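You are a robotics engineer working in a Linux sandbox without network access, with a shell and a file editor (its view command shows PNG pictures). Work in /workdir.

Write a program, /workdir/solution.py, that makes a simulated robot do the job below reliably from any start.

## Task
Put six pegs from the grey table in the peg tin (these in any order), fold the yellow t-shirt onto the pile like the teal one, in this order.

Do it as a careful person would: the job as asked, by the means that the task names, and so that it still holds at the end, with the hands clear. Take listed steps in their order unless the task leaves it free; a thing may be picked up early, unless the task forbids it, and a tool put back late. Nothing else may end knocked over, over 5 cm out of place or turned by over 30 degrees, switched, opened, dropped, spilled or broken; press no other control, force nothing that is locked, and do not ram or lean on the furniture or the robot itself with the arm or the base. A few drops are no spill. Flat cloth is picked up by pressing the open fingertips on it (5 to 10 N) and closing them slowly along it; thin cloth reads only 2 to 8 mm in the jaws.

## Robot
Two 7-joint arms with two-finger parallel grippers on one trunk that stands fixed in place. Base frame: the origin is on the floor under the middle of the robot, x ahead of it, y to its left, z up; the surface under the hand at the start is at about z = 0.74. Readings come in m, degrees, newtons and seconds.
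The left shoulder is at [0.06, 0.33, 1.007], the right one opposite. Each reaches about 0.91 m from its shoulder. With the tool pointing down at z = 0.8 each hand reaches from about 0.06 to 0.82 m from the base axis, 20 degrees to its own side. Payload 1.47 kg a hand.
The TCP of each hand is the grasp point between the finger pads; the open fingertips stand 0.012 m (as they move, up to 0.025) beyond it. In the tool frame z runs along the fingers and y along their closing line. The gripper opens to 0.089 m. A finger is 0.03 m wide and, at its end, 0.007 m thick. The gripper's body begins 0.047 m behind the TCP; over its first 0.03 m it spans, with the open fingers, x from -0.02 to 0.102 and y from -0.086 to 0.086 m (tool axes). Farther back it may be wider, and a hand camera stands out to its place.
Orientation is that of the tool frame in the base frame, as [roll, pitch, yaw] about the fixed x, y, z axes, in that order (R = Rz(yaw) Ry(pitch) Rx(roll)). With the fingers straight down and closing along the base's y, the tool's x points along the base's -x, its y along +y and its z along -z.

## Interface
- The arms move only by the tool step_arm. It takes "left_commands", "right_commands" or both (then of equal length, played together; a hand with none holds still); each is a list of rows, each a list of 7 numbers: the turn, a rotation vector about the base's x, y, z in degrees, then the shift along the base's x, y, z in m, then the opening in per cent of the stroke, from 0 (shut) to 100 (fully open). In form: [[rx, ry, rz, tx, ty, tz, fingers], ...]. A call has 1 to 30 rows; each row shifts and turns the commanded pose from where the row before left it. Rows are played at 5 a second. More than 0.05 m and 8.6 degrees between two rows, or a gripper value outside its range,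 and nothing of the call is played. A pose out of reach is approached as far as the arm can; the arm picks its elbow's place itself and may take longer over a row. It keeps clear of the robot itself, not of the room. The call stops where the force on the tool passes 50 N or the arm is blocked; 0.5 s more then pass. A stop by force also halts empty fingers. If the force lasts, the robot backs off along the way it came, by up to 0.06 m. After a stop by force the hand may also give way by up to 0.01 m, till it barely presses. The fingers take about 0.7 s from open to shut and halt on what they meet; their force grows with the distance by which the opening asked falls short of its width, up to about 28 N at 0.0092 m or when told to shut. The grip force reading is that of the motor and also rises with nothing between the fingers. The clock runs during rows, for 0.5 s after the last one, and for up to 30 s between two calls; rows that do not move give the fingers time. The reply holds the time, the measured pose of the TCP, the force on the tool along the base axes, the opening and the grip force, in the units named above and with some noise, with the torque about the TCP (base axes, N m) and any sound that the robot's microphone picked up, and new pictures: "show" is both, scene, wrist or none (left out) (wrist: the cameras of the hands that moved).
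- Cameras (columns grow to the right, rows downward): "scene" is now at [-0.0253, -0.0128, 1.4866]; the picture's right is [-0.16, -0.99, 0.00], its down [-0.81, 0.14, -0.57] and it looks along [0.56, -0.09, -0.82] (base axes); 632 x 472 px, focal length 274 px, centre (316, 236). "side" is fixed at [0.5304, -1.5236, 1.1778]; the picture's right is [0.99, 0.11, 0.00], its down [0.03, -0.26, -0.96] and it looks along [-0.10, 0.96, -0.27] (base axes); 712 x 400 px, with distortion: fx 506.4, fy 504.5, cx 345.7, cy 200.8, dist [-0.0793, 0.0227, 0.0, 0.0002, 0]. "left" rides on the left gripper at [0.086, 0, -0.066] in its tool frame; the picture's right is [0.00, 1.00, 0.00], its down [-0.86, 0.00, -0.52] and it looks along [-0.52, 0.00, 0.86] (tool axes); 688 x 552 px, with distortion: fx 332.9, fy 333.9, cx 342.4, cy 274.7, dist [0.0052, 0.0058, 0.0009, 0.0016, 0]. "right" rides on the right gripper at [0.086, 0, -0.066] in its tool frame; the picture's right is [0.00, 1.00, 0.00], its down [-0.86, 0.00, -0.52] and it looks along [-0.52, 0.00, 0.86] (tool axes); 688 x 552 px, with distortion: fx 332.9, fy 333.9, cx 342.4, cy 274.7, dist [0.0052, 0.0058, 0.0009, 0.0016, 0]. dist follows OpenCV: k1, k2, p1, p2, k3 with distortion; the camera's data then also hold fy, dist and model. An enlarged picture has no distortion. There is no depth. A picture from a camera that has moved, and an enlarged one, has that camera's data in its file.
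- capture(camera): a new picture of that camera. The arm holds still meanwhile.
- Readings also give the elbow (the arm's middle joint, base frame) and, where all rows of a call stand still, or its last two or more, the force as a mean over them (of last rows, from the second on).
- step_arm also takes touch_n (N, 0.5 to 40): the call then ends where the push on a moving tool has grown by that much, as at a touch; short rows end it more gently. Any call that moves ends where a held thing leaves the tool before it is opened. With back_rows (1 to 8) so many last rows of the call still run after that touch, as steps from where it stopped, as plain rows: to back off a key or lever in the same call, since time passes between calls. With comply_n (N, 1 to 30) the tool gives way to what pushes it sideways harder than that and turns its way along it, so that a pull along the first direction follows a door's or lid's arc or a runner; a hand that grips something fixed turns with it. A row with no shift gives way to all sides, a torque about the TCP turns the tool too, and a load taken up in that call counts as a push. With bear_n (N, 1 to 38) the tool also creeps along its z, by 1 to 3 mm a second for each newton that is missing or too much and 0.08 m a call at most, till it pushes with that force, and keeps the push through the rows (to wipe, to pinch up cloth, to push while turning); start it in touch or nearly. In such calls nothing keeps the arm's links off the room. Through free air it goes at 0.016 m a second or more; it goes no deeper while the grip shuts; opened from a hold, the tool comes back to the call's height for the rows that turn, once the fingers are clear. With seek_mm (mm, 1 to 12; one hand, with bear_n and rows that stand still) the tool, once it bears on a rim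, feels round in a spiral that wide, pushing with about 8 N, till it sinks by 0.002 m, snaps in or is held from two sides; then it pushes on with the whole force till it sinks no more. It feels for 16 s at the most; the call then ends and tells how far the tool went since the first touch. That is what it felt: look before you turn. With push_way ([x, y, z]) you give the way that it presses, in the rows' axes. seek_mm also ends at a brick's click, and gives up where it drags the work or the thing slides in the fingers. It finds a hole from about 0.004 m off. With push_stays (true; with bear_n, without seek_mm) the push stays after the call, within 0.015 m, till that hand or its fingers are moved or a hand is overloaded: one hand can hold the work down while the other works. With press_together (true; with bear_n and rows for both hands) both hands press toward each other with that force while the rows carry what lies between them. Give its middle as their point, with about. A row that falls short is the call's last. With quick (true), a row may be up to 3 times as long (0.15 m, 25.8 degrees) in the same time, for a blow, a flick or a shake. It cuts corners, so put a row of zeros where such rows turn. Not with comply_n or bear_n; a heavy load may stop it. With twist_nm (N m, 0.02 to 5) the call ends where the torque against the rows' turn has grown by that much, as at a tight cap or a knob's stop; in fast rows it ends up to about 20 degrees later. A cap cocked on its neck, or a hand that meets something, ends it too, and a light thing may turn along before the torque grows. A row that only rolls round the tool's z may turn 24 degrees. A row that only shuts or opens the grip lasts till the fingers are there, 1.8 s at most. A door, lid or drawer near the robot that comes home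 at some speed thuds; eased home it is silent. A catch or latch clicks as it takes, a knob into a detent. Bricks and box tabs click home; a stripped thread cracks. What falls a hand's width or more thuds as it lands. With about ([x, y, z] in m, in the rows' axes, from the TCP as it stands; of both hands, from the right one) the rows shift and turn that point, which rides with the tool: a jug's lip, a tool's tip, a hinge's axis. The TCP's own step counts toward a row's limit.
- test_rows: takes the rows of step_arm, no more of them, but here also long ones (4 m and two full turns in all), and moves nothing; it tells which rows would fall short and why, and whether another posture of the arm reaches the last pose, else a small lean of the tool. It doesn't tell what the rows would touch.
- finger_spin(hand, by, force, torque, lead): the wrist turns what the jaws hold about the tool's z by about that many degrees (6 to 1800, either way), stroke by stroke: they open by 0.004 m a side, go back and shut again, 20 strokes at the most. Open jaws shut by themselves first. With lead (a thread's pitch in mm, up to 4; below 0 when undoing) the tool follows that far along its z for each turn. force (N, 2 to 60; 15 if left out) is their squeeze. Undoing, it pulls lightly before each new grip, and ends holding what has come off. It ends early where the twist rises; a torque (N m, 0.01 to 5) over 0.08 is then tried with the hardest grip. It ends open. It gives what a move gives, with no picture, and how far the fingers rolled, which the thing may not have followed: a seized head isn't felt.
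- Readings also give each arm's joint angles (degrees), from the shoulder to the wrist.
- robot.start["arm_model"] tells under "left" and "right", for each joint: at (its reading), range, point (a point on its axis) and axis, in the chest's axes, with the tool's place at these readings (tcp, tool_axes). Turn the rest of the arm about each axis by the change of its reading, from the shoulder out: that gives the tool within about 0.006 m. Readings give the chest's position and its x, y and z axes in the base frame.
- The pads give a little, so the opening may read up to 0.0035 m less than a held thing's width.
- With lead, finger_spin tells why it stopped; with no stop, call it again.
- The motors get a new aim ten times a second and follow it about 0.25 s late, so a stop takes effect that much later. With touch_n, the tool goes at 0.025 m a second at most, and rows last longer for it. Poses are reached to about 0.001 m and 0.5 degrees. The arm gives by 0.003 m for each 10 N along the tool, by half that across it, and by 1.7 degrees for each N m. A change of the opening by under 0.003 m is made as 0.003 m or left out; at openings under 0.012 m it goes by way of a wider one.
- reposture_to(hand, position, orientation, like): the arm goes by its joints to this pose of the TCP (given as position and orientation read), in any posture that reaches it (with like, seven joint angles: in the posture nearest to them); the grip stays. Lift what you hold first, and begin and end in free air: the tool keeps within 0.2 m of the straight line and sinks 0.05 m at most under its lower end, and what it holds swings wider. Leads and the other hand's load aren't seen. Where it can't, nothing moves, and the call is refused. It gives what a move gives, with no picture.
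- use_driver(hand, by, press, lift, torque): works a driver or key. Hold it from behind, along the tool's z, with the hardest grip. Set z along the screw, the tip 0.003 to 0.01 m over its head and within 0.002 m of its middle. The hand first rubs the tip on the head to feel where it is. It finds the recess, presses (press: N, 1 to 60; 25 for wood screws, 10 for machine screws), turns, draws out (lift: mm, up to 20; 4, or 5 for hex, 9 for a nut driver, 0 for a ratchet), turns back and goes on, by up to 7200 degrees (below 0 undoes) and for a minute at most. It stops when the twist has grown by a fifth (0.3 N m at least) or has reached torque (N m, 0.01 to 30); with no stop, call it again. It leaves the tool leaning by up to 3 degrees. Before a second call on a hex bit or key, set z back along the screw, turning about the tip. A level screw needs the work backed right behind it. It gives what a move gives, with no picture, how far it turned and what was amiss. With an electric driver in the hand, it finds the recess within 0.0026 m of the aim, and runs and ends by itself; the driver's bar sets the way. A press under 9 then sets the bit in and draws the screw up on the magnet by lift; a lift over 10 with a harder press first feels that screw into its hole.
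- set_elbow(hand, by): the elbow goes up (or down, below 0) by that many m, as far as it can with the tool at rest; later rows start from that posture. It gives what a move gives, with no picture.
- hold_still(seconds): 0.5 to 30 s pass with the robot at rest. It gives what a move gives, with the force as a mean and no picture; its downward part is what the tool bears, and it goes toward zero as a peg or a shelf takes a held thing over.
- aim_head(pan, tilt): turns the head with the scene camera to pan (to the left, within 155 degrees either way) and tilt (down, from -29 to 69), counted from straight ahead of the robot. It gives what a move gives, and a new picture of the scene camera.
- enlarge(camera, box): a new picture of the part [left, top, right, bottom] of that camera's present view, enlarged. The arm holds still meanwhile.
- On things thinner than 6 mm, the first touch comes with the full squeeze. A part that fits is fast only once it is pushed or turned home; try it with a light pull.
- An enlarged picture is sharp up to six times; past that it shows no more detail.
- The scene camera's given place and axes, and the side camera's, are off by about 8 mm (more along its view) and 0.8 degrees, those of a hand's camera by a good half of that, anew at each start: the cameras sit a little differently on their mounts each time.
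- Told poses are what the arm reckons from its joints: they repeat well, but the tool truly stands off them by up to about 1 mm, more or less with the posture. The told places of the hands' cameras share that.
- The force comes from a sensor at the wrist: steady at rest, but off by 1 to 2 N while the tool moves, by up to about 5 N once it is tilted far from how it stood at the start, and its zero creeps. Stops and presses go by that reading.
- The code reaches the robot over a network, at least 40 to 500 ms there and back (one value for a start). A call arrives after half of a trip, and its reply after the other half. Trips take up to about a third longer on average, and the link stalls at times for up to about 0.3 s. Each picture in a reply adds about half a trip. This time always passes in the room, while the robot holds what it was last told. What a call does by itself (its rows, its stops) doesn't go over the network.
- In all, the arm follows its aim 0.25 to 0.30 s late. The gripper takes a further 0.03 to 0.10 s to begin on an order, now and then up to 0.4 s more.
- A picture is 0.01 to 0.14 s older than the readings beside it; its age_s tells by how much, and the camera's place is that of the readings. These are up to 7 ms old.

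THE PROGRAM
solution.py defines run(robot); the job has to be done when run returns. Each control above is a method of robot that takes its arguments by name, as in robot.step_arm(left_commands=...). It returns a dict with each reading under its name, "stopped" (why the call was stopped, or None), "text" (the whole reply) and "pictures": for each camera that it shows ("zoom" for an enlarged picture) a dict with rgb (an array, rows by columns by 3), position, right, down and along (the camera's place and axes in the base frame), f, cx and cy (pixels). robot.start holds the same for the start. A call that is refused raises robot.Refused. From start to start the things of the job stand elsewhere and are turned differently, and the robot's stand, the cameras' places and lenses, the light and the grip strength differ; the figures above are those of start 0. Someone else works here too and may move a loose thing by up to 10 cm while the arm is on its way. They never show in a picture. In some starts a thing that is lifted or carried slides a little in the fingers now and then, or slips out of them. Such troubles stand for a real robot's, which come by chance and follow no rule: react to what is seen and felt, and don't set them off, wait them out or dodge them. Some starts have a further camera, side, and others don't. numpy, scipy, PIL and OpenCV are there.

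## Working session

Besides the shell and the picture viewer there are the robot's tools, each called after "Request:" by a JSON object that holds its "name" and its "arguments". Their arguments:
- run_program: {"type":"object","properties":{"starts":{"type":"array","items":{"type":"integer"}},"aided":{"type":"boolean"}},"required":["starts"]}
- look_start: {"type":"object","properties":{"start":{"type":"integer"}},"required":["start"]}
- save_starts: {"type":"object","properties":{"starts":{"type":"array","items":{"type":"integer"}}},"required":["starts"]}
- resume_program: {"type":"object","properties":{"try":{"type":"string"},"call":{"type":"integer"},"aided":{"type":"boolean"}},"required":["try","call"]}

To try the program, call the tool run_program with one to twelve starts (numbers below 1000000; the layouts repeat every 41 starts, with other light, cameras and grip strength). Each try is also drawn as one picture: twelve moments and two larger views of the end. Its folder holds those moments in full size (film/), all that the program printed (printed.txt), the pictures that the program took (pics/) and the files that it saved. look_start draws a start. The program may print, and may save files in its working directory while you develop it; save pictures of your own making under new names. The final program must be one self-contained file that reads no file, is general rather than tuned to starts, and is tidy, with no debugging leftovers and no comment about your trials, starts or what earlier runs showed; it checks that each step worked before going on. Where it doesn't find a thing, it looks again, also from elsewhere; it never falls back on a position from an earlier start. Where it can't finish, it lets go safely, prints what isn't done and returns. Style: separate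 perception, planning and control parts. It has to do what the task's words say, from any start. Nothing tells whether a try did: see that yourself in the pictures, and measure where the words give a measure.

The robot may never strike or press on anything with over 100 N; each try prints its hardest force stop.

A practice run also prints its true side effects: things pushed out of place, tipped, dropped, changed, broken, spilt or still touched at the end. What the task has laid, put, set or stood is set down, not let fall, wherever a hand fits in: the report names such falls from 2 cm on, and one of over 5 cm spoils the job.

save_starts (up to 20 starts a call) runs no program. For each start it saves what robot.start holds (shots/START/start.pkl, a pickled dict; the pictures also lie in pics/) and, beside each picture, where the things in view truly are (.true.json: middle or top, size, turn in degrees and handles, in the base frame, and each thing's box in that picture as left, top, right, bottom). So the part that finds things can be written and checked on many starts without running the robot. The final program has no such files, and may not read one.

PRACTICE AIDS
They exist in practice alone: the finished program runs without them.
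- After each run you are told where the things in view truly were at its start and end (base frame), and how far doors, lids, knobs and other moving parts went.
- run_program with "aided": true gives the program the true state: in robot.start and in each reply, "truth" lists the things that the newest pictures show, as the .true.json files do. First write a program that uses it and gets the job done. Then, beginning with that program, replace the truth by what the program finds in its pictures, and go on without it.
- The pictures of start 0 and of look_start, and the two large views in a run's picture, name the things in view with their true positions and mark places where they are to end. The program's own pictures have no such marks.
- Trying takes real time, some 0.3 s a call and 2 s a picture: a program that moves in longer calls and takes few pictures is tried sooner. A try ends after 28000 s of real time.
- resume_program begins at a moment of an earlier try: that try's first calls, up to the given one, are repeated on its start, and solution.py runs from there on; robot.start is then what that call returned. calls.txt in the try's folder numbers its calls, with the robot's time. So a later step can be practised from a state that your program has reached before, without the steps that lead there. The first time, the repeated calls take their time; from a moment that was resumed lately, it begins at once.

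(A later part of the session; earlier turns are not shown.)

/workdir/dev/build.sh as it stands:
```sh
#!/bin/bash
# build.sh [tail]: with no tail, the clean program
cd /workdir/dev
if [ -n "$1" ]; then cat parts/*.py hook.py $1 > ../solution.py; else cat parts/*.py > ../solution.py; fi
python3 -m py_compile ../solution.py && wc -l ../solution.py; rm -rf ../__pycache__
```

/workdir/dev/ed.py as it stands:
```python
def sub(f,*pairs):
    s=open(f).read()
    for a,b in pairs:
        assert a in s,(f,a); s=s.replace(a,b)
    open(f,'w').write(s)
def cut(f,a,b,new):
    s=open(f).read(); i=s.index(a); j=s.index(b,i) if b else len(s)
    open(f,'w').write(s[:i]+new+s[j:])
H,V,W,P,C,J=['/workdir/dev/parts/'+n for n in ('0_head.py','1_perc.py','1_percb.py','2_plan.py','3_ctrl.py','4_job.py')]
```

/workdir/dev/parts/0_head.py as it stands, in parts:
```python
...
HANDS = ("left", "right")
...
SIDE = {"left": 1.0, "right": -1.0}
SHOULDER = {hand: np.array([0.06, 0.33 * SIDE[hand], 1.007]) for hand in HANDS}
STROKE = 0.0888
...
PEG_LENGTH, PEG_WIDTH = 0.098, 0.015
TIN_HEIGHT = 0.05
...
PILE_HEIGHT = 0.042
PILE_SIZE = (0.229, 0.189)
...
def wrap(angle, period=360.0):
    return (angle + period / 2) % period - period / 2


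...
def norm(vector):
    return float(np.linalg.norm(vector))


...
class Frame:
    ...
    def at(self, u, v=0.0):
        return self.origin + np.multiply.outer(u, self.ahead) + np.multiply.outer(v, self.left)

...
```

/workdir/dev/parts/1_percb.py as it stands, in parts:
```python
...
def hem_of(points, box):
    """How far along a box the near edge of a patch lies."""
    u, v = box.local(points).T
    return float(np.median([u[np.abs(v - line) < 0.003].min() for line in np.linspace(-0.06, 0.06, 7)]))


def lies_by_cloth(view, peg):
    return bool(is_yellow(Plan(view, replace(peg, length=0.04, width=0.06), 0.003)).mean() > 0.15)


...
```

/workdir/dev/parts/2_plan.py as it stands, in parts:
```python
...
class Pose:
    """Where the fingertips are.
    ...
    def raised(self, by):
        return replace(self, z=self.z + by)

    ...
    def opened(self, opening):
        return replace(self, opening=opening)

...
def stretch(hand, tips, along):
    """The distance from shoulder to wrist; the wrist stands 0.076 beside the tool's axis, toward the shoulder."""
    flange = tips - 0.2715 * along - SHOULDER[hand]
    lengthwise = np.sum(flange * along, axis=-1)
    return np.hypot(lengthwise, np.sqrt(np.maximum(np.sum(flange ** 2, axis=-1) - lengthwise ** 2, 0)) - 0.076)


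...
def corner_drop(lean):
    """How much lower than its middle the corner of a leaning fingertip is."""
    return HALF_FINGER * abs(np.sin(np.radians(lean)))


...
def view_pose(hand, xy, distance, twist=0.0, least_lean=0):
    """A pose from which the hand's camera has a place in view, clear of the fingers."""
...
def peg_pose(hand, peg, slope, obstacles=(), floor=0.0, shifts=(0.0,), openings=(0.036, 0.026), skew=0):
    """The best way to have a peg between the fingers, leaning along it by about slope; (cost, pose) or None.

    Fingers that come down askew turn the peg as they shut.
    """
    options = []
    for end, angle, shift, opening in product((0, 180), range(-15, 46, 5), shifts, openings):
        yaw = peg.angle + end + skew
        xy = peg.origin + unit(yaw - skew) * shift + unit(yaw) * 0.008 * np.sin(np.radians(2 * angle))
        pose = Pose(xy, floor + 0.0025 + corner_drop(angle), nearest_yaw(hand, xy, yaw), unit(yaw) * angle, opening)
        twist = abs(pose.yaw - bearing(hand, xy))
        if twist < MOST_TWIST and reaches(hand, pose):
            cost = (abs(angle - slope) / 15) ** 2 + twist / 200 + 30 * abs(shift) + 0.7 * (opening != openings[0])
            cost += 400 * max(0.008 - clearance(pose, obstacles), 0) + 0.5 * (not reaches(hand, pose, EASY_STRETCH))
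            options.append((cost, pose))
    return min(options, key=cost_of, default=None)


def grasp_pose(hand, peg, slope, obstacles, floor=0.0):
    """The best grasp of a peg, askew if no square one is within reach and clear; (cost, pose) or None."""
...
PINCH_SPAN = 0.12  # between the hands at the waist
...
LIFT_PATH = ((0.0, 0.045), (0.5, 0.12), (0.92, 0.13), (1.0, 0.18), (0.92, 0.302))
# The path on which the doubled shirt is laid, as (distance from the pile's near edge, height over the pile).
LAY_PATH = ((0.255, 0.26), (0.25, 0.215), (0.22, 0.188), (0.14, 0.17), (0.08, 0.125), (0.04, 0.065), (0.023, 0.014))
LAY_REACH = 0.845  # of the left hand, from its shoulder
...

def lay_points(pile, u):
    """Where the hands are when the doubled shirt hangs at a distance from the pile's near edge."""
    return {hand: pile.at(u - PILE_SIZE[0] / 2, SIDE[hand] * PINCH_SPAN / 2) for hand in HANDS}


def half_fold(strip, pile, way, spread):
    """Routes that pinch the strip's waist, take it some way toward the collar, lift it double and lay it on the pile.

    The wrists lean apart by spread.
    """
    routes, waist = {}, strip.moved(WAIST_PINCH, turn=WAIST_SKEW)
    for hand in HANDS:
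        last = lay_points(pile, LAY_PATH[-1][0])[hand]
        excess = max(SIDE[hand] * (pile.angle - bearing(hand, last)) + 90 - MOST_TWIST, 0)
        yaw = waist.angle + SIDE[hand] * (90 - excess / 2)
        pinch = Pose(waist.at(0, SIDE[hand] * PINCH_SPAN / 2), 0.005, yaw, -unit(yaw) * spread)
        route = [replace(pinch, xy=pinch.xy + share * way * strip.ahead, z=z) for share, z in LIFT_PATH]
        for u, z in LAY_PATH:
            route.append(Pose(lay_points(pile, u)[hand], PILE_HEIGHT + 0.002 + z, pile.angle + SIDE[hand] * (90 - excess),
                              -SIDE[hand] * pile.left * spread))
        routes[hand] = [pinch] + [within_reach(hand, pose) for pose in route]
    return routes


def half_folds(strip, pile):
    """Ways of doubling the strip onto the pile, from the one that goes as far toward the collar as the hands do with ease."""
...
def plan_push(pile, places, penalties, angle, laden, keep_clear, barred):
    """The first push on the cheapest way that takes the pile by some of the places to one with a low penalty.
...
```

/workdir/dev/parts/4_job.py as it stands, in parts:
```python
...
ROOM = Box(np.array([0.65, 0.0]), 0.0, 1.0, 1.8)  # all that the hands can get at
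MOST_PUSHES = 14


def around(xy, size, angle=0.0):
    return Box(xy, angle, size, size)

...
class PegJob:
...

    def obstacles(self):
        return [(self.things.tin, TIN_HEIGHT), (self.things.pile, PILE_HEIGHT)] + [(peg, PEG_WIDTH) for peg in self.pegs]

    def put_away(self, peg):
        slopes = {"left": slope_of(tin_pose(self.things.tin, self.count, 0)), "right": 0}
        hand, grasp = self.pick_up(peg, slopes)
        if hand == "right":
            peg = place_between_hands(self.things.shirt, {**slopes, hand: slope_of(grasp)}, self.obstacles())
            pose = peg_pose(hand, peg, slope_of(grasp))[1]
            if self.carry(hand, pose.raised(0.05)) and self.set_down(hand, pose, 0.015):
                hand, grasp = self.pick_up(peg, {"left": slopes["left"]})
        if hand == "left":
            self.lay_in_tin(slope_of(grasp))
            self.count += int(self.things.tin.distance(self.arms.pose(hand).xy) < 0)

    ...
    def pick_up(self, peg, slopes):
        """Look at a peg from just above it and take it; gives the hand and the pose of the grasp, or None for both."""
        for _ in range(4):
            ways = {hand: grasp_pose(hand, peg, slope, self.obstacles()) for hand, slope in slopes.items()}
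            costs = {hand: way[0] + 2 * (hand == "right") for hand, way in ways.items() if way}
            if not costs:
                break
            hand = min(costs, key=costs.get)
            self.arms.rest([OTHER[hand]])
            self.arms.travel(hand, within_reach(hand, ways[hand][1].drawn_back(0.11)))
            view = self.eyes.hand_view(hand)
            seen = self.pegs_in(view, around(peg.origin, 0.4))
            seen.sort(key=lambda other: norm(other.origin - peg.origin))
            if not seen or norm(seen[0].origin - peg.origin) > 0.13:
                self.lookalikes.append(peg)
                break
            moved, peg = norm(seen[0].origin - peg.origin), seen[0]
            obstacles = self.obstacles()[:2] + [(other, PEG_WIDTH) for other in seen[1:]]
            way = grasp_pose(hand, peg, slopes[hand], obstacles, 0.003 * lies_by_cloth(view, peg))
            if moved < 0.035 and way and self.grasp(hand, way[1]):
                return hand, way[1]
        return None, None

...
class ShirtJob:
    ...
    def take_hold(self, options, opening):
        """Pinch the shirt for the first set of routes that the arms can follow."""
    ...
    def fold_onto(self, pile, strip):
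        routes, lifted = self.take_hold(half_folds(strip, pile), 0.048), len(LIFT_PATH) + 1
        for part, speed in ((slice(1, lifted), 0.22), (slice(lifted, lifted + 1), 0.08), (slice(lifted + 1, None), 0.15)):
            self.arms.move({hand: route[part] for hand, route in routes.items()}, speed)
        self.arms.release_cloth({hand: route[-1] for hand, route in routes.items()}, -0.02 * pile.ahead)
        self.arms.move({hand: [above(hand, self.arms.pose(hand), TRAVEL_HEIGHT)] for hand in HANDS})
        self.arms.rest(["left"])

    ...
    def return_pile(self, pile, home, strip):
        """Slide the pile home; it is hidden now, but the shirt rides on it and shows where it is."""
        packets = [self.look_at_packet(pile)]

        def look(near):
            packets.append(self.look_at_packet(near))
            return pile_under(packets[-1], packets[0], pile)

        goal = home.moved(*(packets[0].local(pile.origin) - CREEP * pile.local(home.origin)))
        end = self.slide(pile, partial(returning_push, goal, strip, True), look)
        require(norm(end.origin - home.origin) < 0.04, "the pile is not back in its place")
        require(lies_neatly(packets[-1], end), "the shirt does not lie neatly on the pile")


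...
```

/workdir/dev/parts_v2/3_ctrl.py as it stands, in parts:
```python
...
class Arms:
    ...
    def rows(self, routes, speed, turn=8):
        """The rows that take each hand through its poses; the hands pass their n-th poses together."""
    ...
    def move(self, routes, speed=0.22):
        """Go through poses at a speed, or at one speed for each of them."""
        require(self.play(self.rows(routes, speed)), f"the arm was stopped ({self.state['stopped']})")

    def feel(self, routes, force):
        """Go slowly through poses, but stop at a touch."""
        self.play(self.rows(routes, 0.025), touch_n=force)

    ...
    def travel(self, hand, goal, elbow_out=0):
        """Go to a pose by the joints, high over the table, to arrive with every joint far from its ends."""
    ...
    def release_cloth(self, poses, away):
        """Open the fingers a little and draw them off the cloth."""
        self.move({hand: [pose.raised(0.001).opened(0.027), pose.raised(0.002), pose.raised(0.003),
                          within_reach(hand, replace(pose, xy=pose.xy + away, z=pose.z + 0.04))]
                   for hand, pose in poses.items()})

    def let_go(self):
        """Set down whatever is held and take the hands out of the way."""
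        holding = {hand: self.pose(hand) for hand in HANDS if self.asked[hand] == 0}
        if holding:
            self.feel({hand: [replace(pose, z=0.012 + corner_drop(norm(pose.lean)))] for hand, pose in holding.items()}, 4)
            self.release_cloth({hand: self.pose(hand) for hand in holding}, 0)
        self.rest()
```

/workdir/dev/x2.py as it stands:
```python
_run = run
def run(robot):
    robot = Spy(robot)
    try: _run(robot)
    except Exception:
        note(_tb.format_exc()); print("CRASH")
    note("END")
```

View /workdir/dev/m0.png

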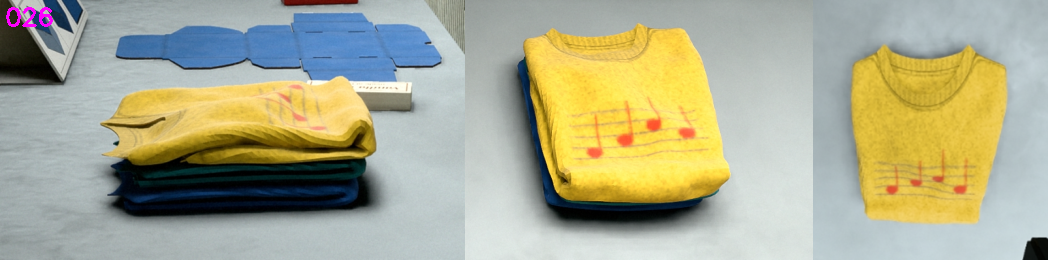

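```bash
cd /workdir/dev; cp -r parts parts_v3; cat > e13.py <<'EOF'
from ed import *
sub(P,('''LAY_PATH = ((0.255, 0.26), (0.25, 0.215), (0.22, 0.188), (0.14, 0.17), (0.08, 0.125), (0.04, 0.065), (0.023, 0.014))''',
'''LAY_PATH = ((0.255, 0.26), (0.25, 0.215), (0.225, 0.187), (0.14, 0.165), (0.082, 0.11), (0.048, 0.042),
            (0.036, 0.017), (0.025, 0.012))'''))
sub(C,('''    def let_go(self):''','''    def pat(self, poses):
        """Press cloth flat for a moment with the fingertips."""
        self.move({hand: [pose.raised(height).opened(0.02) for height in (0.042, 0.004, 0.004, 0.004, 0.042)]
                   for hand, pose in poses.items()}, 0.08)

    def let_go(self):'''))
sub(J,('''        self.arms.release_cloth({hand: route[-1] for hand, route in routes.items()}, -0.02 * pile.ahead)
''','''        fold = {hand: route[-1] for hand, route in routes.items()}
        self.arms.release_cloth(fold, -0.02 * pile.ahead)
        self.arms.pat(fold)
'''))
sub(W,('''    return float(np.median([u[np.abs(v - line) < 0.003].min() for line in np.linspace(-0.06, 0.06, 7)]))
''','''    lanes = [u[np.abs(v - line) < 0.003] for line in np.linspace(-0.06, 0.06, 7)]
    return float(np.median([lane.min() for lane in lanes if len(lane)]))
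'''))
EOF
python3 e13.py; awk 'length>120{print FILENAME":"FNR": "$0}' parts/*.py | sed 's/parts\///'; python3 -m pyflakes --version 2>&1 | head -1; cat parts/*.py > /tmp/all.py; python3 - <<'EOF'
import re
s=open('/tmp/all.py').read()
for n in set(re.findall(r'def (\w+)',s)+re.findall(r'\b([A-Z][A-Z_]{2,})\b',s)):
    if len(re.findall(r'\b'+n+r'\b',s))<2: print('unused',n)
EOF
```

```text
1_perc.py:76:         cloth = cv2.dilate(np.uint8(plan.yellow > 0.7), np.ones((5, 5))) & cv2.erode(np.uint8(plan.seen), np.ones((15, 15)))
2_plan.py:174:     for angle, nearer, share in product((radial + wrap(tin.angle - radial, 90), radial), (0.0, 0.01, 0.018), (1.0, 0.5, 0.0)):
2_plan.py:193:                 options.append((sum(cost + stretch(hand, pose.tips, pose.along) for hand, (cost, pose) in zip(HANDS, ways)), peg))
2_plan.py:252:     """Ways of folding one side under along a line, as routes for both hands; the later ones stop short of the shoulder."""
2_plan.py:282:             route.append(Pose(lay_points(pile, u)[hand], PILE_HEIGHT + 0.002 + z, pile.angle + SIDE[hand] * (90 - excess),
2_plan.py:289:     """Ways of doubling the strip onto the pile, from the one that goes as far toward the collar as the hands do with ease."""
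2_plan.py:299:     return np.linalg.norm(places + lay_points(pile, LAY_PATH[0][0])["left"] - pile.origin - SHOULDER["left"][:2], axis=-1)
2_plan.py:372:         firsts.update({columns[i]: (hand, face, *leans[cost[i].argmin()]) for i in np.flatnonzero(better & (rows == 0))})
2_plan.py:430:     return plan_push(pile, places, np.where(misses < miss - 0.006, 12 * misses, np.inf), home.angle, laden, None, barred)
3_ctrl.py:40:         return {f"{hand}_commands": [[*map(float, row[:6]), float(np.clip(100 * row[6] / STROKE, 0, 100))] for row in own]
3_ctrl.py:135:             self.feel({hand: [replace(pose, z=0.012 + corner_drop(norm(pose.lean)))] for hand, pose in holding.items()}, 4)
4_job.py:36:         for u, v, higher, twist in ((0, 0, 0, 0), (0, 0, 0.08, 20), (0, 0.1, 0.1, -30), (0, -0.1, 0.1, 30), (0.1, 0, 0.1, 0),
4_job.py:54:                 self.arms.travel(hand, view_pose(hand, middle + 0.08 * way * across, distance, 90 * way * SIDE[hand], lean))
4_job.py:147:         return [(self.things.tin, TIN_HEIGHT), (self.things.pile, PILE_HEIGHT)] + [(peg, PEG_WIDTH) for peg in self.pegs]
4_job.py:270:         """Make a strip of the shirt, folding a side anew where it stands out; gives the frame at the middle of its hem."""
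4_job.py:305:         for part, speed in ((slice(1, lifted), 0.22), (slice(lifted, lifted + 1), 0.08), (slice(lifted + 1, None), 0.15)):
python3.13: No module named pyflakes
unused MORPH_CLOSE
unused MORPH_OPEN
unused INTER_LINEAR
unused BORDER_REPLICATE
unused CHAIN_APPROX_SIMPLE
unused FILLED
unused INTER_AREA
unused RETR_EXTERNAL
unused TCP
```

```bash
cd /workdir/dev; cat > e14.py <<'EOF'
from ed import *
sub(V,('''        cloth = cv2.dilate(np.uint8(plan.yellow > 0.7), np.ones((5, 5))) & cv2.erode(np.uint8(plan.seen), np.ones((15, 15)))
''','''        cloth = cv2.dilate(np.uint8(plan.yellow > 0.7), np.ones((5, 5)))
        cloth &= cv2.erode(np.uint8(plan.seen), np.ones((15, 15)))
'''))
sub(P,('''    options = []
    for angle, nearer, share in product((radial + wrap(tin.angle - radial, 90), radial), (0.0, 0.01, 0.018), (1.0, 0.5, 0.0)):
''','''    square, options = radial + wrap(tin.angle - radial, 90), []
    for angle, nearer, share in product((square, radial), (0.0, 0.01, 0.018), (1.0, 0.5, 0.0)):
'''),
('''                options.append((sum(cost + stretch(hand, pose.tips, pose.along) for hand, (cost, pose) in zip(HANDS, ways)), peg))
''','''                costs = [cost + stretch(hand, pose.tips, pose.along) for hand, (cost, pose) in zip(HANDS, ways)]
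                options.append((sum(costs), peg))
'''),
('''    """Ways of folding one side under along a line, as routes for both hands; the later ones stop short of the shoulder."""
''','''    """Ways of folding one side under along a line, as routes for both hands; later ones pinch short of the shoulder."""
'''),
('''        for u, z in LAY_PATH:
            route.append(Pose(lay_points(pile, u)[hand], PILE_HEIGHT + 0.002 + z, pile.angle + SIDE[hand] * (90 - excess),
                              -SIDE[hand] * pile.left * spread))
''','''        yaw, lean = pile.angle + SIDE[hand] * (90 - excess), -SIDE[hand] * pile.left * spread
        route += [Pose(lay_point(hand, pile, u), PILE_HEIGHT + z, yaw, lean) for u, z in LAY_PATH]
'''),
('''((0.255, 0.26), (0.25, 0.215), (0.225, 0.187), (0.14, 0.165), (0.082, 0.11), (0.048, 0.042),
            (0.036, 0.017), (0.025, 0.012))''','''((0.255, 0.262), (0.25, 0.217), (0.225, 0.189), (0.14, 0.167), (0.082, 0.112), (0.048, 0.044),
            (0.036, 0.019), (0.025, 0.014))'''),
('''def lay_points(pile, u):
    """Where the hands are when the doubled shirt hangs at a distance from the pile's near edge."""
    return {hand: pile.at(u - PILE_SIZE[0] / 2, SIDE[hand] * PINCH_SPAN / 2) for hand in HANDS}
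''','''def lay_point(hand, pile, u):
    """Where a hand is when the doubled shirt hangs at a distance from the pile's near edge."""
    return pile.at(u - PILE_SIZE[0] / 2, SIDE[hand] * PINCH_SPAN / 2)
'''),
('''last = lay_points(pile, LAY_PATH[-1][0])[hand]''','''last = lay_point(hand, pile, LAY_PATH[-1][0])'''),
('''    """Ways of doubling the strip onto the pile, from the one that goes as far toward the collar as the hands do with ease."""
''','''    """Ways of doubling the strip onto the pile; the first goes as far toward the collar as is reached with ease."""
'''),
('''    return np.linalg.norm(places + lay_points(pile, LAY_PATH[0][0])["left"] - pile.origin - SHOULDER["left"][:2], axis=-1)
''','''    farthest = lay_point("left", pile, LAY_PATH[0][0]) - pile.origin
    return np.linalg.norm(places + farthest - SHOULDER["left"][:2], axis=-1)
'''),
('''        firsts.update({columns[i]: (hand, face, *leans[cost[i].argmin()]) for i in np.flatnonzero(better & (rows == 0))})
''','''        for index in np.flatnonzero(better & (rows == 0)):
            firsts[columns[index]] = (hand, face, *leans[cost[index].argmin()])
'''),
('''    return plan_push(pile, places, np.where(misses < miss - 0.006, 12 * misses, np.inf), home.angle, laden, None, barred)
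''','''    penalties = np.where(misses < miss - 0.006, 12 * misses, np.inf)
    return plan_push(pile, places, penalties, home.angle, laden, None, barred)
'''))
sub(C,('''        return {f"{hand}_commands": [[*map(float, row[:6]), float(np.clip(100 * row[6] / STROKE, 0, 100))] for row in own]
                for hand, own in rows.items()}
''','''        def command(row):
            return [*map(float, row[:6]), float(np.clip(100 * row[6] / STROKE, 0, 100))]

        return {f"{hand}_commands": list(map(command, own)) for hand, own in rows.items()}
'''),
('''            self.feel({hand: [replace(pose, z=0.012 + corner_drop(norm(pose.lean)))] for hand, pose in holding.items()}, 4)
''','''            low = {hand: [replace(pose, z=0.012 + corner_drop(norm(pose.lean)))] for hand, pose in holding.items()}
            self.feel(low, 4)
'''))
sub(J,('''        for u, v, higher, twist in ((0, 0, 0, 0), (0, 0, 0.08, 20), (0, 0.1, 0.1, -30), (0, -0.1, 0.1, 30), (0.1, 0, 0.1, 0),
                                    (-0.1, 0, 0.1, 0)):
''','''        for u, v, higher, twist in LOOKS:
'''),
('''MOST_PUSHES = 14
''','''MOST_PUSHES = 14

# The looks of a hand for a thing, in turn, as (ahead of it, left of it, farther off, twist of the hand).
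LOOKS = ((0, 0, 0, 0), (0, 0, 0.08, 20), (0, 0.1, 0.1, -30), (0, -0.1, 0.1, 30), (0.1, 0, 0.1, 0), (-0.1, 0, 0.1, 0))
'''),
('''                self.arms.travel(hand, view_pose(hand, middle + 0.08 * way * across, distance, 90 * way * SIDE[hand], lean))
''','''                pose = view_pose(hand, middle + 0.08 * way * across, distance, 90 * way * SIDE[hand], lean)
                self.arms.travel(hand, pose)
'''),
('''    def obstacles(self):
        return [(self.things.tin, TIN_HEIGHT), (self.things.pile, PILE_HEIGHT)] + [(peg, PEG_WIDTH) for peg in self.pegs]
''','''    def obstacles(self, pegs):
        return [(self.things.tin, TIN_HEIGHT), (self.things.pile, PILE_HEIGHT)] + [(peg, PEG_WIDTH) for peg in pegs]
'''),
('''            obstacles = self.obstacles()[:2] + [(other, PEG_WIDTH) for other in seen[1:]]
            way = grasp_pose(hand, peg, slopes[hand], obstacles, 0.003 * lies_by_cloth(view, peg))
''','''            way = grasp_pose(hand, peg, slopes[hand], self.obstacles(seen[1:]), 0.003 * lies_by_cloth(view, peg))
'''),
('self.obstacles())','self.obstacles(self.pegs))'),
('''        """Make a strip of the shirt, folding a side anew where it stands out; gives the frame at the middle of its hem."""
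''','''        """Make a strip of the shirt, folding a side anew where it stands out; gives the frame of the strip's hem."""
'''),
('''        routes, lifted = self.take_hold(half_folds(strip, pile), 0.048), len(LIFT_PATH) + 1
        for part, speed in ((slice(1, lifted), 0.22), (slice(lifted, lifted + 1), 0.08), (slice(lifted + 1, None), 0.15)):
            self.arms.move({hand: route[part] for hand, route in routes.items()}, speed)
''','''        """Lift the strip double, carry it slowly so that it does not swing, lay it down and pat the fold flat."""
        routes, over_pile = self.take_hold(half_folds(strip, pile), 0.048), 1 + len(LIFT_PATH)
        self.arms.move({hand: route[1:over_pile] for hand, route in routes.items()})
        self.arms.move({hand: [route[over_pile]] for hand, route in routes.items()}, 0.08)
        self.arms.move({hand: route[over_pile + 1:] for hand, route in routes.items()}, 0.15)
'''),
('''        """Slide the pile home; it is hidden now, but the shirt rides on it and shows where it is."""
''','''        """Slide the pile till the shirt is over its place; the pile is hidden, but the shirt shows where it is."""
'''))
EOF
python3 e14.py; awk 'length>120{print FILENAME":"FNR": "$0}' parts/*.py; python3 mock2.py 37 4 20 2>&1 | tail -8 | cut -c1-200; ./build.sh x2.py
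```

```text
pegs 6 109.89999999999992
37 ok 328.29999999999995
pegs 6 121.29999999999987
4 ok 230.39999999999995
pegs 6 120.09999999999987
20 ok 362.0000000000001
1472 ../solution.py
```

```bash
cd /workdir/dev; wc -l parts/*.py; cat build.sh; cat x2.py; cat hook.py; ls /workdir/runs | tail -20
```

```text
  102 parts/0_head.py
  117 parts/1_perc.py
  235 parts/1_percb.py
  438 parts/2_plan.py
  140 parts/3_ctrl.py
  375 parts/4_job.py
 1407 total
#!/bin/bash
# build.sh [tail]: with no tail, the clean program
cd /workdir/dev
if [ -n "$1" ]; then cat parts/*.py hook.py $1 > ../solution.py; else cat parts/*.py > ../solution.py; fi
python3 -m py_compile ../solution.py && wc -l ../solution.py; rm -rf ../__pycache__
_run = run
def run(robot):
    robot = Spy(robot)
    try: _run(robot)
    except Exception:
        note(_tb.format_exc()); print("CRASH")
    note("END")


# ---- development hooks
import time as _time, json as _json, traceback as _tb
_LOG = open("log.txt", "w")
_T0 = _time.time()
def note(*a): print(*a, file=_LOG, flush=True)
def fmt(b):
    if b is None: return None
    if isinstance(b, Pose): return f"P({b.xy[0]:.3f},{b.xy[1]:.3f},{b.z:.3f} y{b.yaw:.0f} l{b.lean[0]:.0f},{b.lean[1]:.0f} o{b.opening})"
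    if isinstance(b, Push): return f"Push({b.hand[0]} c{fmt(b.contact)} s{fmt(b.shift)} f{b.facing:.0f} l{b.ahead},{b.aside} o{b.opening:.3f})"
    if isinstance(b, Box): return f"B({b.origin[0]:.3f},{b.origin[1]:.3f} a{b.angle:.1f} {b.length:.3f}x{b.width:.3f})"
    if isinstance(b, Frame): return f"F({b.origin[0]:.3f},{b.origin[1]:.3f} a{b.angle:.1f})"
    if isinstance(b, (list, tuple)): return "[" + ",".join(str(fmt(x)) for x in b) + "]"
    if isinstance(b, dict): return "{" + ",".join(f"{k}:{fmt(x)}" for k, x in b.items()) + "}"
    if isinstance(b, np.ndarray): return str(b.round(4).tolist()) if b.size < 9 else f"arr{b.shape}"
    if isinstance(b, float): return f"{b:.4g}"
    if isinstance(b, (str, int, bool, np.bool_)): return str(b)
    return "_"
TRUTH = {}
class Spy:
    def __init__(s, r): s.r, s.start, s.Refused, s.n = r, r.start, r.Refused, 0
    def __getattr__(s, name):
        def call(**k):
            s.n += 1
            try: out = getattr(s.r, name)(**k)
            except Exception as e:
                note("  REFUSED", name, e); raise
            if name == "step_arm":
                line = f"  #{s.n} t{out['time_s']:.0f} r{_time.time()-_T0:.0f} {[x for x in k if 'commands' not in x] or ''}"
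                for h in HANDS:
                    if h + "_commands" in k:
                        a = Arms.__new__(Arms); a.state = out
                        line += f" {h[0]}{len(k[h+'_commands'])} {fmt(replace(a.pose(h), opening=out[h+'_opening']))} F{out[h+'_ft_force']} q{np.round(out[h+'_joint angles']).astype(int).tolist()}".replace(", ", ",")
                note(line)
            if name in ("step_arm", "test_rows"):
                for l in out["text"].split("\n"):
                    if not l.startswith(("time_s", "left_", "right_", "chest", "head pan", "left joints", "right joints")): note("   TEXT", l[:330])
            if name == "reposture_to": note(f"  #{s.n} t{out['time_s']:.0f} r{_time.time()-_T0:.0f} REPOSTURE", k["hand"], np.round(out[k["hand"] + "_joint angles"]).astype(int).tolist(), out["stopped"])
            if name in ("capture", "enlarge", "aim_head"):
                t = out.get("truth") or []
                t = t["things"] if isinstance(t, dict) else t
                TRUTH.clear(); TRUTH.update({x["name"]: x for x in t})
                note(f"  #{s.n} PIC {name} {k}", "; ".join(f"{x['name'][-12:]} {(x.get('centre') or x.get('top'))} {x.get('yaw', '')}" for x in t if name == "capture" and x["name"] != "peg" and "mailer" not in x["name"]))
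                if name == "capture" and "yellow t-shirt" in TRUTH and TRUTH["yellow t-shirt"].get("lies_open", 1) < 0.97: note("   SHIRT", _json.dumps(TRUTH["yellow t-shirt"]))
            return out
        return call
def _trace(owner, name, f):
    def g(*a, **k):
        out = f(*a, **k)
        note(name, fmt([x for x in a[:2 if name == 'find_pegs' else 9] if fmt(x) != "_" and name != 'calibrate']), "->", fmt(out))
        return out
    if owner is None: globals()[name] = g
    else: setattr(owner, name, g)
for _n in "find_pegs find_tin find_pile find_shirt calibrate tin_is_at place_between_hands find_packet plan_push align shirt_by_side overhang lies_neatly laying_place pile_under strip_frame".split():
    if _n in globals(): _trace(None, _n, globals()[_n])
for _n in "pick_up grasp set_down loose_pegs search".split(): _trace(PegJob, _n, getattr(PegJob, _n))
for _n in "fold_side fold_onto push return_pile".split(): _trace(ShirtJob, _n, getattr(ShirtJob, _n))
018_start222
019_start222
020_start222
021_start222
022_start250
022_start252
022_start254
022_start258
022_start259
022_start262
022_start263
022_start266
022_start267
022_start268
022_start272
022_start283
023_start267
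024_start267
025_start267
026_start267
```

```bash
cd /workdir/dev; cat parts/0_head.py parts/1_perc.py
```

```text
"""Put six pegs in the peg tin, then fold the yellow t-shirt onto the pile.

Lengths are in metres and angles in degrees, in the base frame unless a Frame is named.
"""
from dataclasses import dataclass, replace
from functools import partial
from itertools import cycle, product

import cv2
import numpy as np
from scipy.optimize import least_squares
from scipy.sparse.csgraph import dijkstra
from scipy.spatial.transform import Rotation

HANDS = ("left", "right")
OTHER = {"left": "right", "right": "left"}
SIDE = {"left": 1.0, "right": -1.0}
SHOULDER = {hand: np.array([0.06, 0.33 * SIDE[hand], 1.007]) for hand in HANDS}
STROKE = 0.0888
TIP = 0.0245  # how far nearly shut fingertips stand beyond the TCP

TABLE = 0.74
PEG_COUNT = 6
PEG_LENGTH, PEG_WIDTH = 0.098, 0.015
TIN_HEIGHT = 0.05
SHIRT_LENGTH, SHIRT_WIDTH, SLEEVE_SPAN, FOLDED_WIDTH = 0.445, 0.333, 0.505, 0.182
PILE_HEIGHT = 0.042
PILE_SIZE = (0.229, 0.189)
CREEP = 0.06  # the share of its way by which a shirt on the sliding pile runs ahead of it
BODY = (0.05, 0.5)  # the share of the shirt's length, from the hem, where its sides are straight


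class Trouble(Exception):
    """A step did not work."""


def require(condition, complaint):
    if not condition:
        raise Trouble(complaint)


# ------------------------------------------------------------------ geometry

def wrap(angle, period=360.0):
    return (angle + period / 2) % period - period / 2


def unit(angle):
    return np.array([np.cos(np.radians(angle)), np.sin(np.radians(angle))])


def heading(vector):
    return float(np.degrees(np.arctan2(vector[1], vector[0])))


def norm(vector):
    return float(np.linalg.norm(vector))


@dataclass(frozen=True)
class Frame:
    """A place on the table with a direction: u runs ahead, v to the left."""
    origin: np.ndarray
    angle: float = 0.0

    @property
    def ahead(self):
        return unit(self.angle)

    @property
    def left(self):
        return unit(self.angle + 90)

    def at(self, u, v=0.0):
        return self.origin + np.multiply.outer(u, self.ahead) + np.multiply.outer(v, self.left)

    def local(self, xy):
        return (np.asarray(xy) - self.origin) @ np.array([self.ahead, self.left]).T

    def moved(self, u=0.0, v=0.0, turn=0.0):
        return replace(self, origin=self.at(u, v), angle=self.angle + turn)


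@dataclass(frozen=True)
class Box(Frame):
    """A rectangle about the origin of a frame."""
    length: float = 0.0
    width: float = 0.0

    @property
    def size(self):
        return np.array([self.length, self.width])

    @property
    def corners(self):
        return self.at(np.array([1, 1, -1, -1]) * self.length / 2, np.array([1, -1, -1, 1]) * self.width / 2)

    def distance(self, xy):
        """Distance of points from the rectangle, below zero inside it."""
        beyond = np.abs(self.local(xy)) - self.size / 2
        return np.linalg.norm(np.maximum(beyond, 0), axis=-1) + np.minimum(beyond.max(axis=-1), 0)


# ---------------------------------------------------------------- perception

class View:
    """A picture with its camera's geometry, corrected by a mount error (turn in radians, shift)."""

    def __init__(self, picture, mount=np.zeros(6)):
        self.picture = picture
        told = Rotation.from_matrix([picture["right"], picture["down"], picture["along"]])
        self.axes = (Rotation.from_rotvec(mount[:3]) * told).as_matrix()
        self.place = np.array(picture["position"]) + told.inv().apply(mount[3:])

    def rays(self, xy, z):
        """Points at height z over the table, in the camera's axes."""
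        return (np.concatenate([xy, np.full_like(xy[..., :1], TABLE + z)], -1) - self.place) @ self.axes.T

    def ground(self, rays, z):
        """Where rays in the camera's axes meet the level z."""
        rays = rays @ self.axes
        return self.place[:2] + rays[:, :2] * ((TABLE + z - self.place[2]) / rays[:, 2:])

    def pixels(self, xy, z):
        rays, picture = self.rays(xy, z), self.picture
        x, y = np.moveaxis(np.clip(rays[..., :2] / np.maximum(rays[..., 2:], 1e-3), -3, 3), -1, 0)
        k1, k2, p1, p2, k3 = picture.get("dist", (0,) * 5)
        r2 = x * x + y * y
        gain = 1 + r2 * (k1 + r2 * (k2 + r2 * k3))
        column = x * gain + 2 * p1 * x * y + p2 * (r2 + 2 * x * x)
        row = y * gain + 2 * p2 * x * y + p1 * (r2 + 2 * y * y)
        return (np.float32(column * picture["f"] + picture["cx"]),
                np.float32(row * picture.get("fy", picture["f"]) + picture["cy"]))


def chroma(rgb):
    """Log ratios of red to green and green to blue, which hardly change with the light's strength."""
    log = np.log(np.float32(rgb) + 4)
    return log[..., :2] - log[..., 1:]


def grey_point(rgb):
    """The colour cast of a picture, read off its grey parts."""
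    small = cv2.resize(rgb, None, fx=0.25, fy=0.25, interpolation=cv2.INTER_AREA).reshape(-1, 3)
    tint = chroma(small)
    grey = (np.linalg.norm(tint, axis=1) < 0.28) & (small.max(axis=1) > 25) & (small.max(axis=1) < 245)
    return np.median(tint[grey], axis=0) if grey.sum() > 300 else np.zeros(2)


class Plan:
    """A view redrawn from straight above at height z: rows run along a box's u, columns along its v."""

    def __init__(self, view, window, z, cell=0.001):
        self.window, self.cell = window, cell
        u, v = np.meshgrid(*(np.arange(-side / 2, side / 2, cell) for side in window.size), indexing="ij")
        self.xy = window.at(u, v)
        columns, rows = view.pixels(self.xy, z)
        rgb = view.picture["rgb"]
        self.rgb = cv2.remap(rgb, columns, rows, cv2.INTER_LINEAR)
        self.seen = (columns > 1) & (rows > 1) & (columns < rgb.shape[1] - 2) & (rows < rgb.shape[0] - 2)
        self.light = np.float32(self.rgb.max(axis=2))
        tint = chroma(cv2.GaussianBlur(np.float32(self.rgb), (0, 0), 0.8)) - grey_point(rgb)
        self.red, self.yellow = np.moveaxis(tint * self.seen[..., None], -1, 0)

    def place(self, cells):
        """Places of (row, column) pairs."""
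        local = np.asarray(cells) * self.cell - self.window.size / 2
        return self.window.at(local[..., 0], local[..., 1])


def calibrate(pictures, window):
    """The mount error of a hand camera that makes its pictures of the flat shirt agree."""
    level = 0.004
    sift = cv2.SIFT_create(3000, contrastThreshold=0.02)
    views, marks = [View(picture) for picture in pictures], []
    for view in views:
        plan = Plan(view, window, level)
        cloth = cv2.dilate(np.uint8(plan.yellow > 0.7), np.ones((5, 5)))
        cloth &= cv2.erode(np.uint8(plan.seen), np.ones((15, 15)))
        grey = cv2.createCLAHE(3.0).apply(plan.rgb[..., 1])
        points, codes = sift.detectAndCompute(grey, cloth)
        marks.append((plan.place([point.pt[::-1] for point in points]) if len(points) > 1 else None, codes))
    pairs = []
    for i, (first, first_codes) in enumerate(marks):
        for j, (second, second_codes) in enumerate(marks[:i]):
            if first is None or second is None:
                continue
            near = np.uint8(np.linalg.norm(first[:, None] - second, axis=2) < 0.03)
            found = [(two[0].queryIdx, two[0].trainIdx)
                     for two in cv2.BFMatcher().knnMatch(first_codes, second_codes, 2, mask=near)
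                     if len(two) == 2 and two[0].distance < 0.7 * two[1].distance]
            if len(found) >= 10:
                a, b = np.transpose(found)
                pairs.append((i, views[i].rays(first[a], level), j, views[j].rays(second[b], level)))
    if len(pairs) < 2:
        return None
    spread = np.array([0.008] * 3 + [0.004] * 3)

    def misfit(mount):
        views = [View(picture, mount) for picture in pictures]
        gaps = [(views[i].ground(a, level) - views[j].ground(b, level)).ravel() for i, a, j, b in pairs]
        return np.concatenate([*gaps, 0.001 * mount / spread])

    mount = np.zeros(6)
    for scale in (0.004, 0.001):
        mount = least_squares(misfit, mount, loss="cauchy", f_scale=scale, x_scale=spread).x
    return mount if np.median(np.abs(misfit(mount))) < 0.0015 else None


def align(sightings):
    """The mount error of the head's camera, from (view, place as seen, place as measured, height) of some things."""
    spread = np.array([0.014] * 3 + [0.008] * 3)

    def misfit(mount):
        gaps = [View(view.picture, mount).ground(view.rays(seen[None], z), z)[0] - measured
                for view, seen, measured, z in sightings]
        return np.concatenate([*gaps, 0.005 * mount / spread])

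    return least_squares(misfit, np.zeros(6), x_scale=spread).x
```

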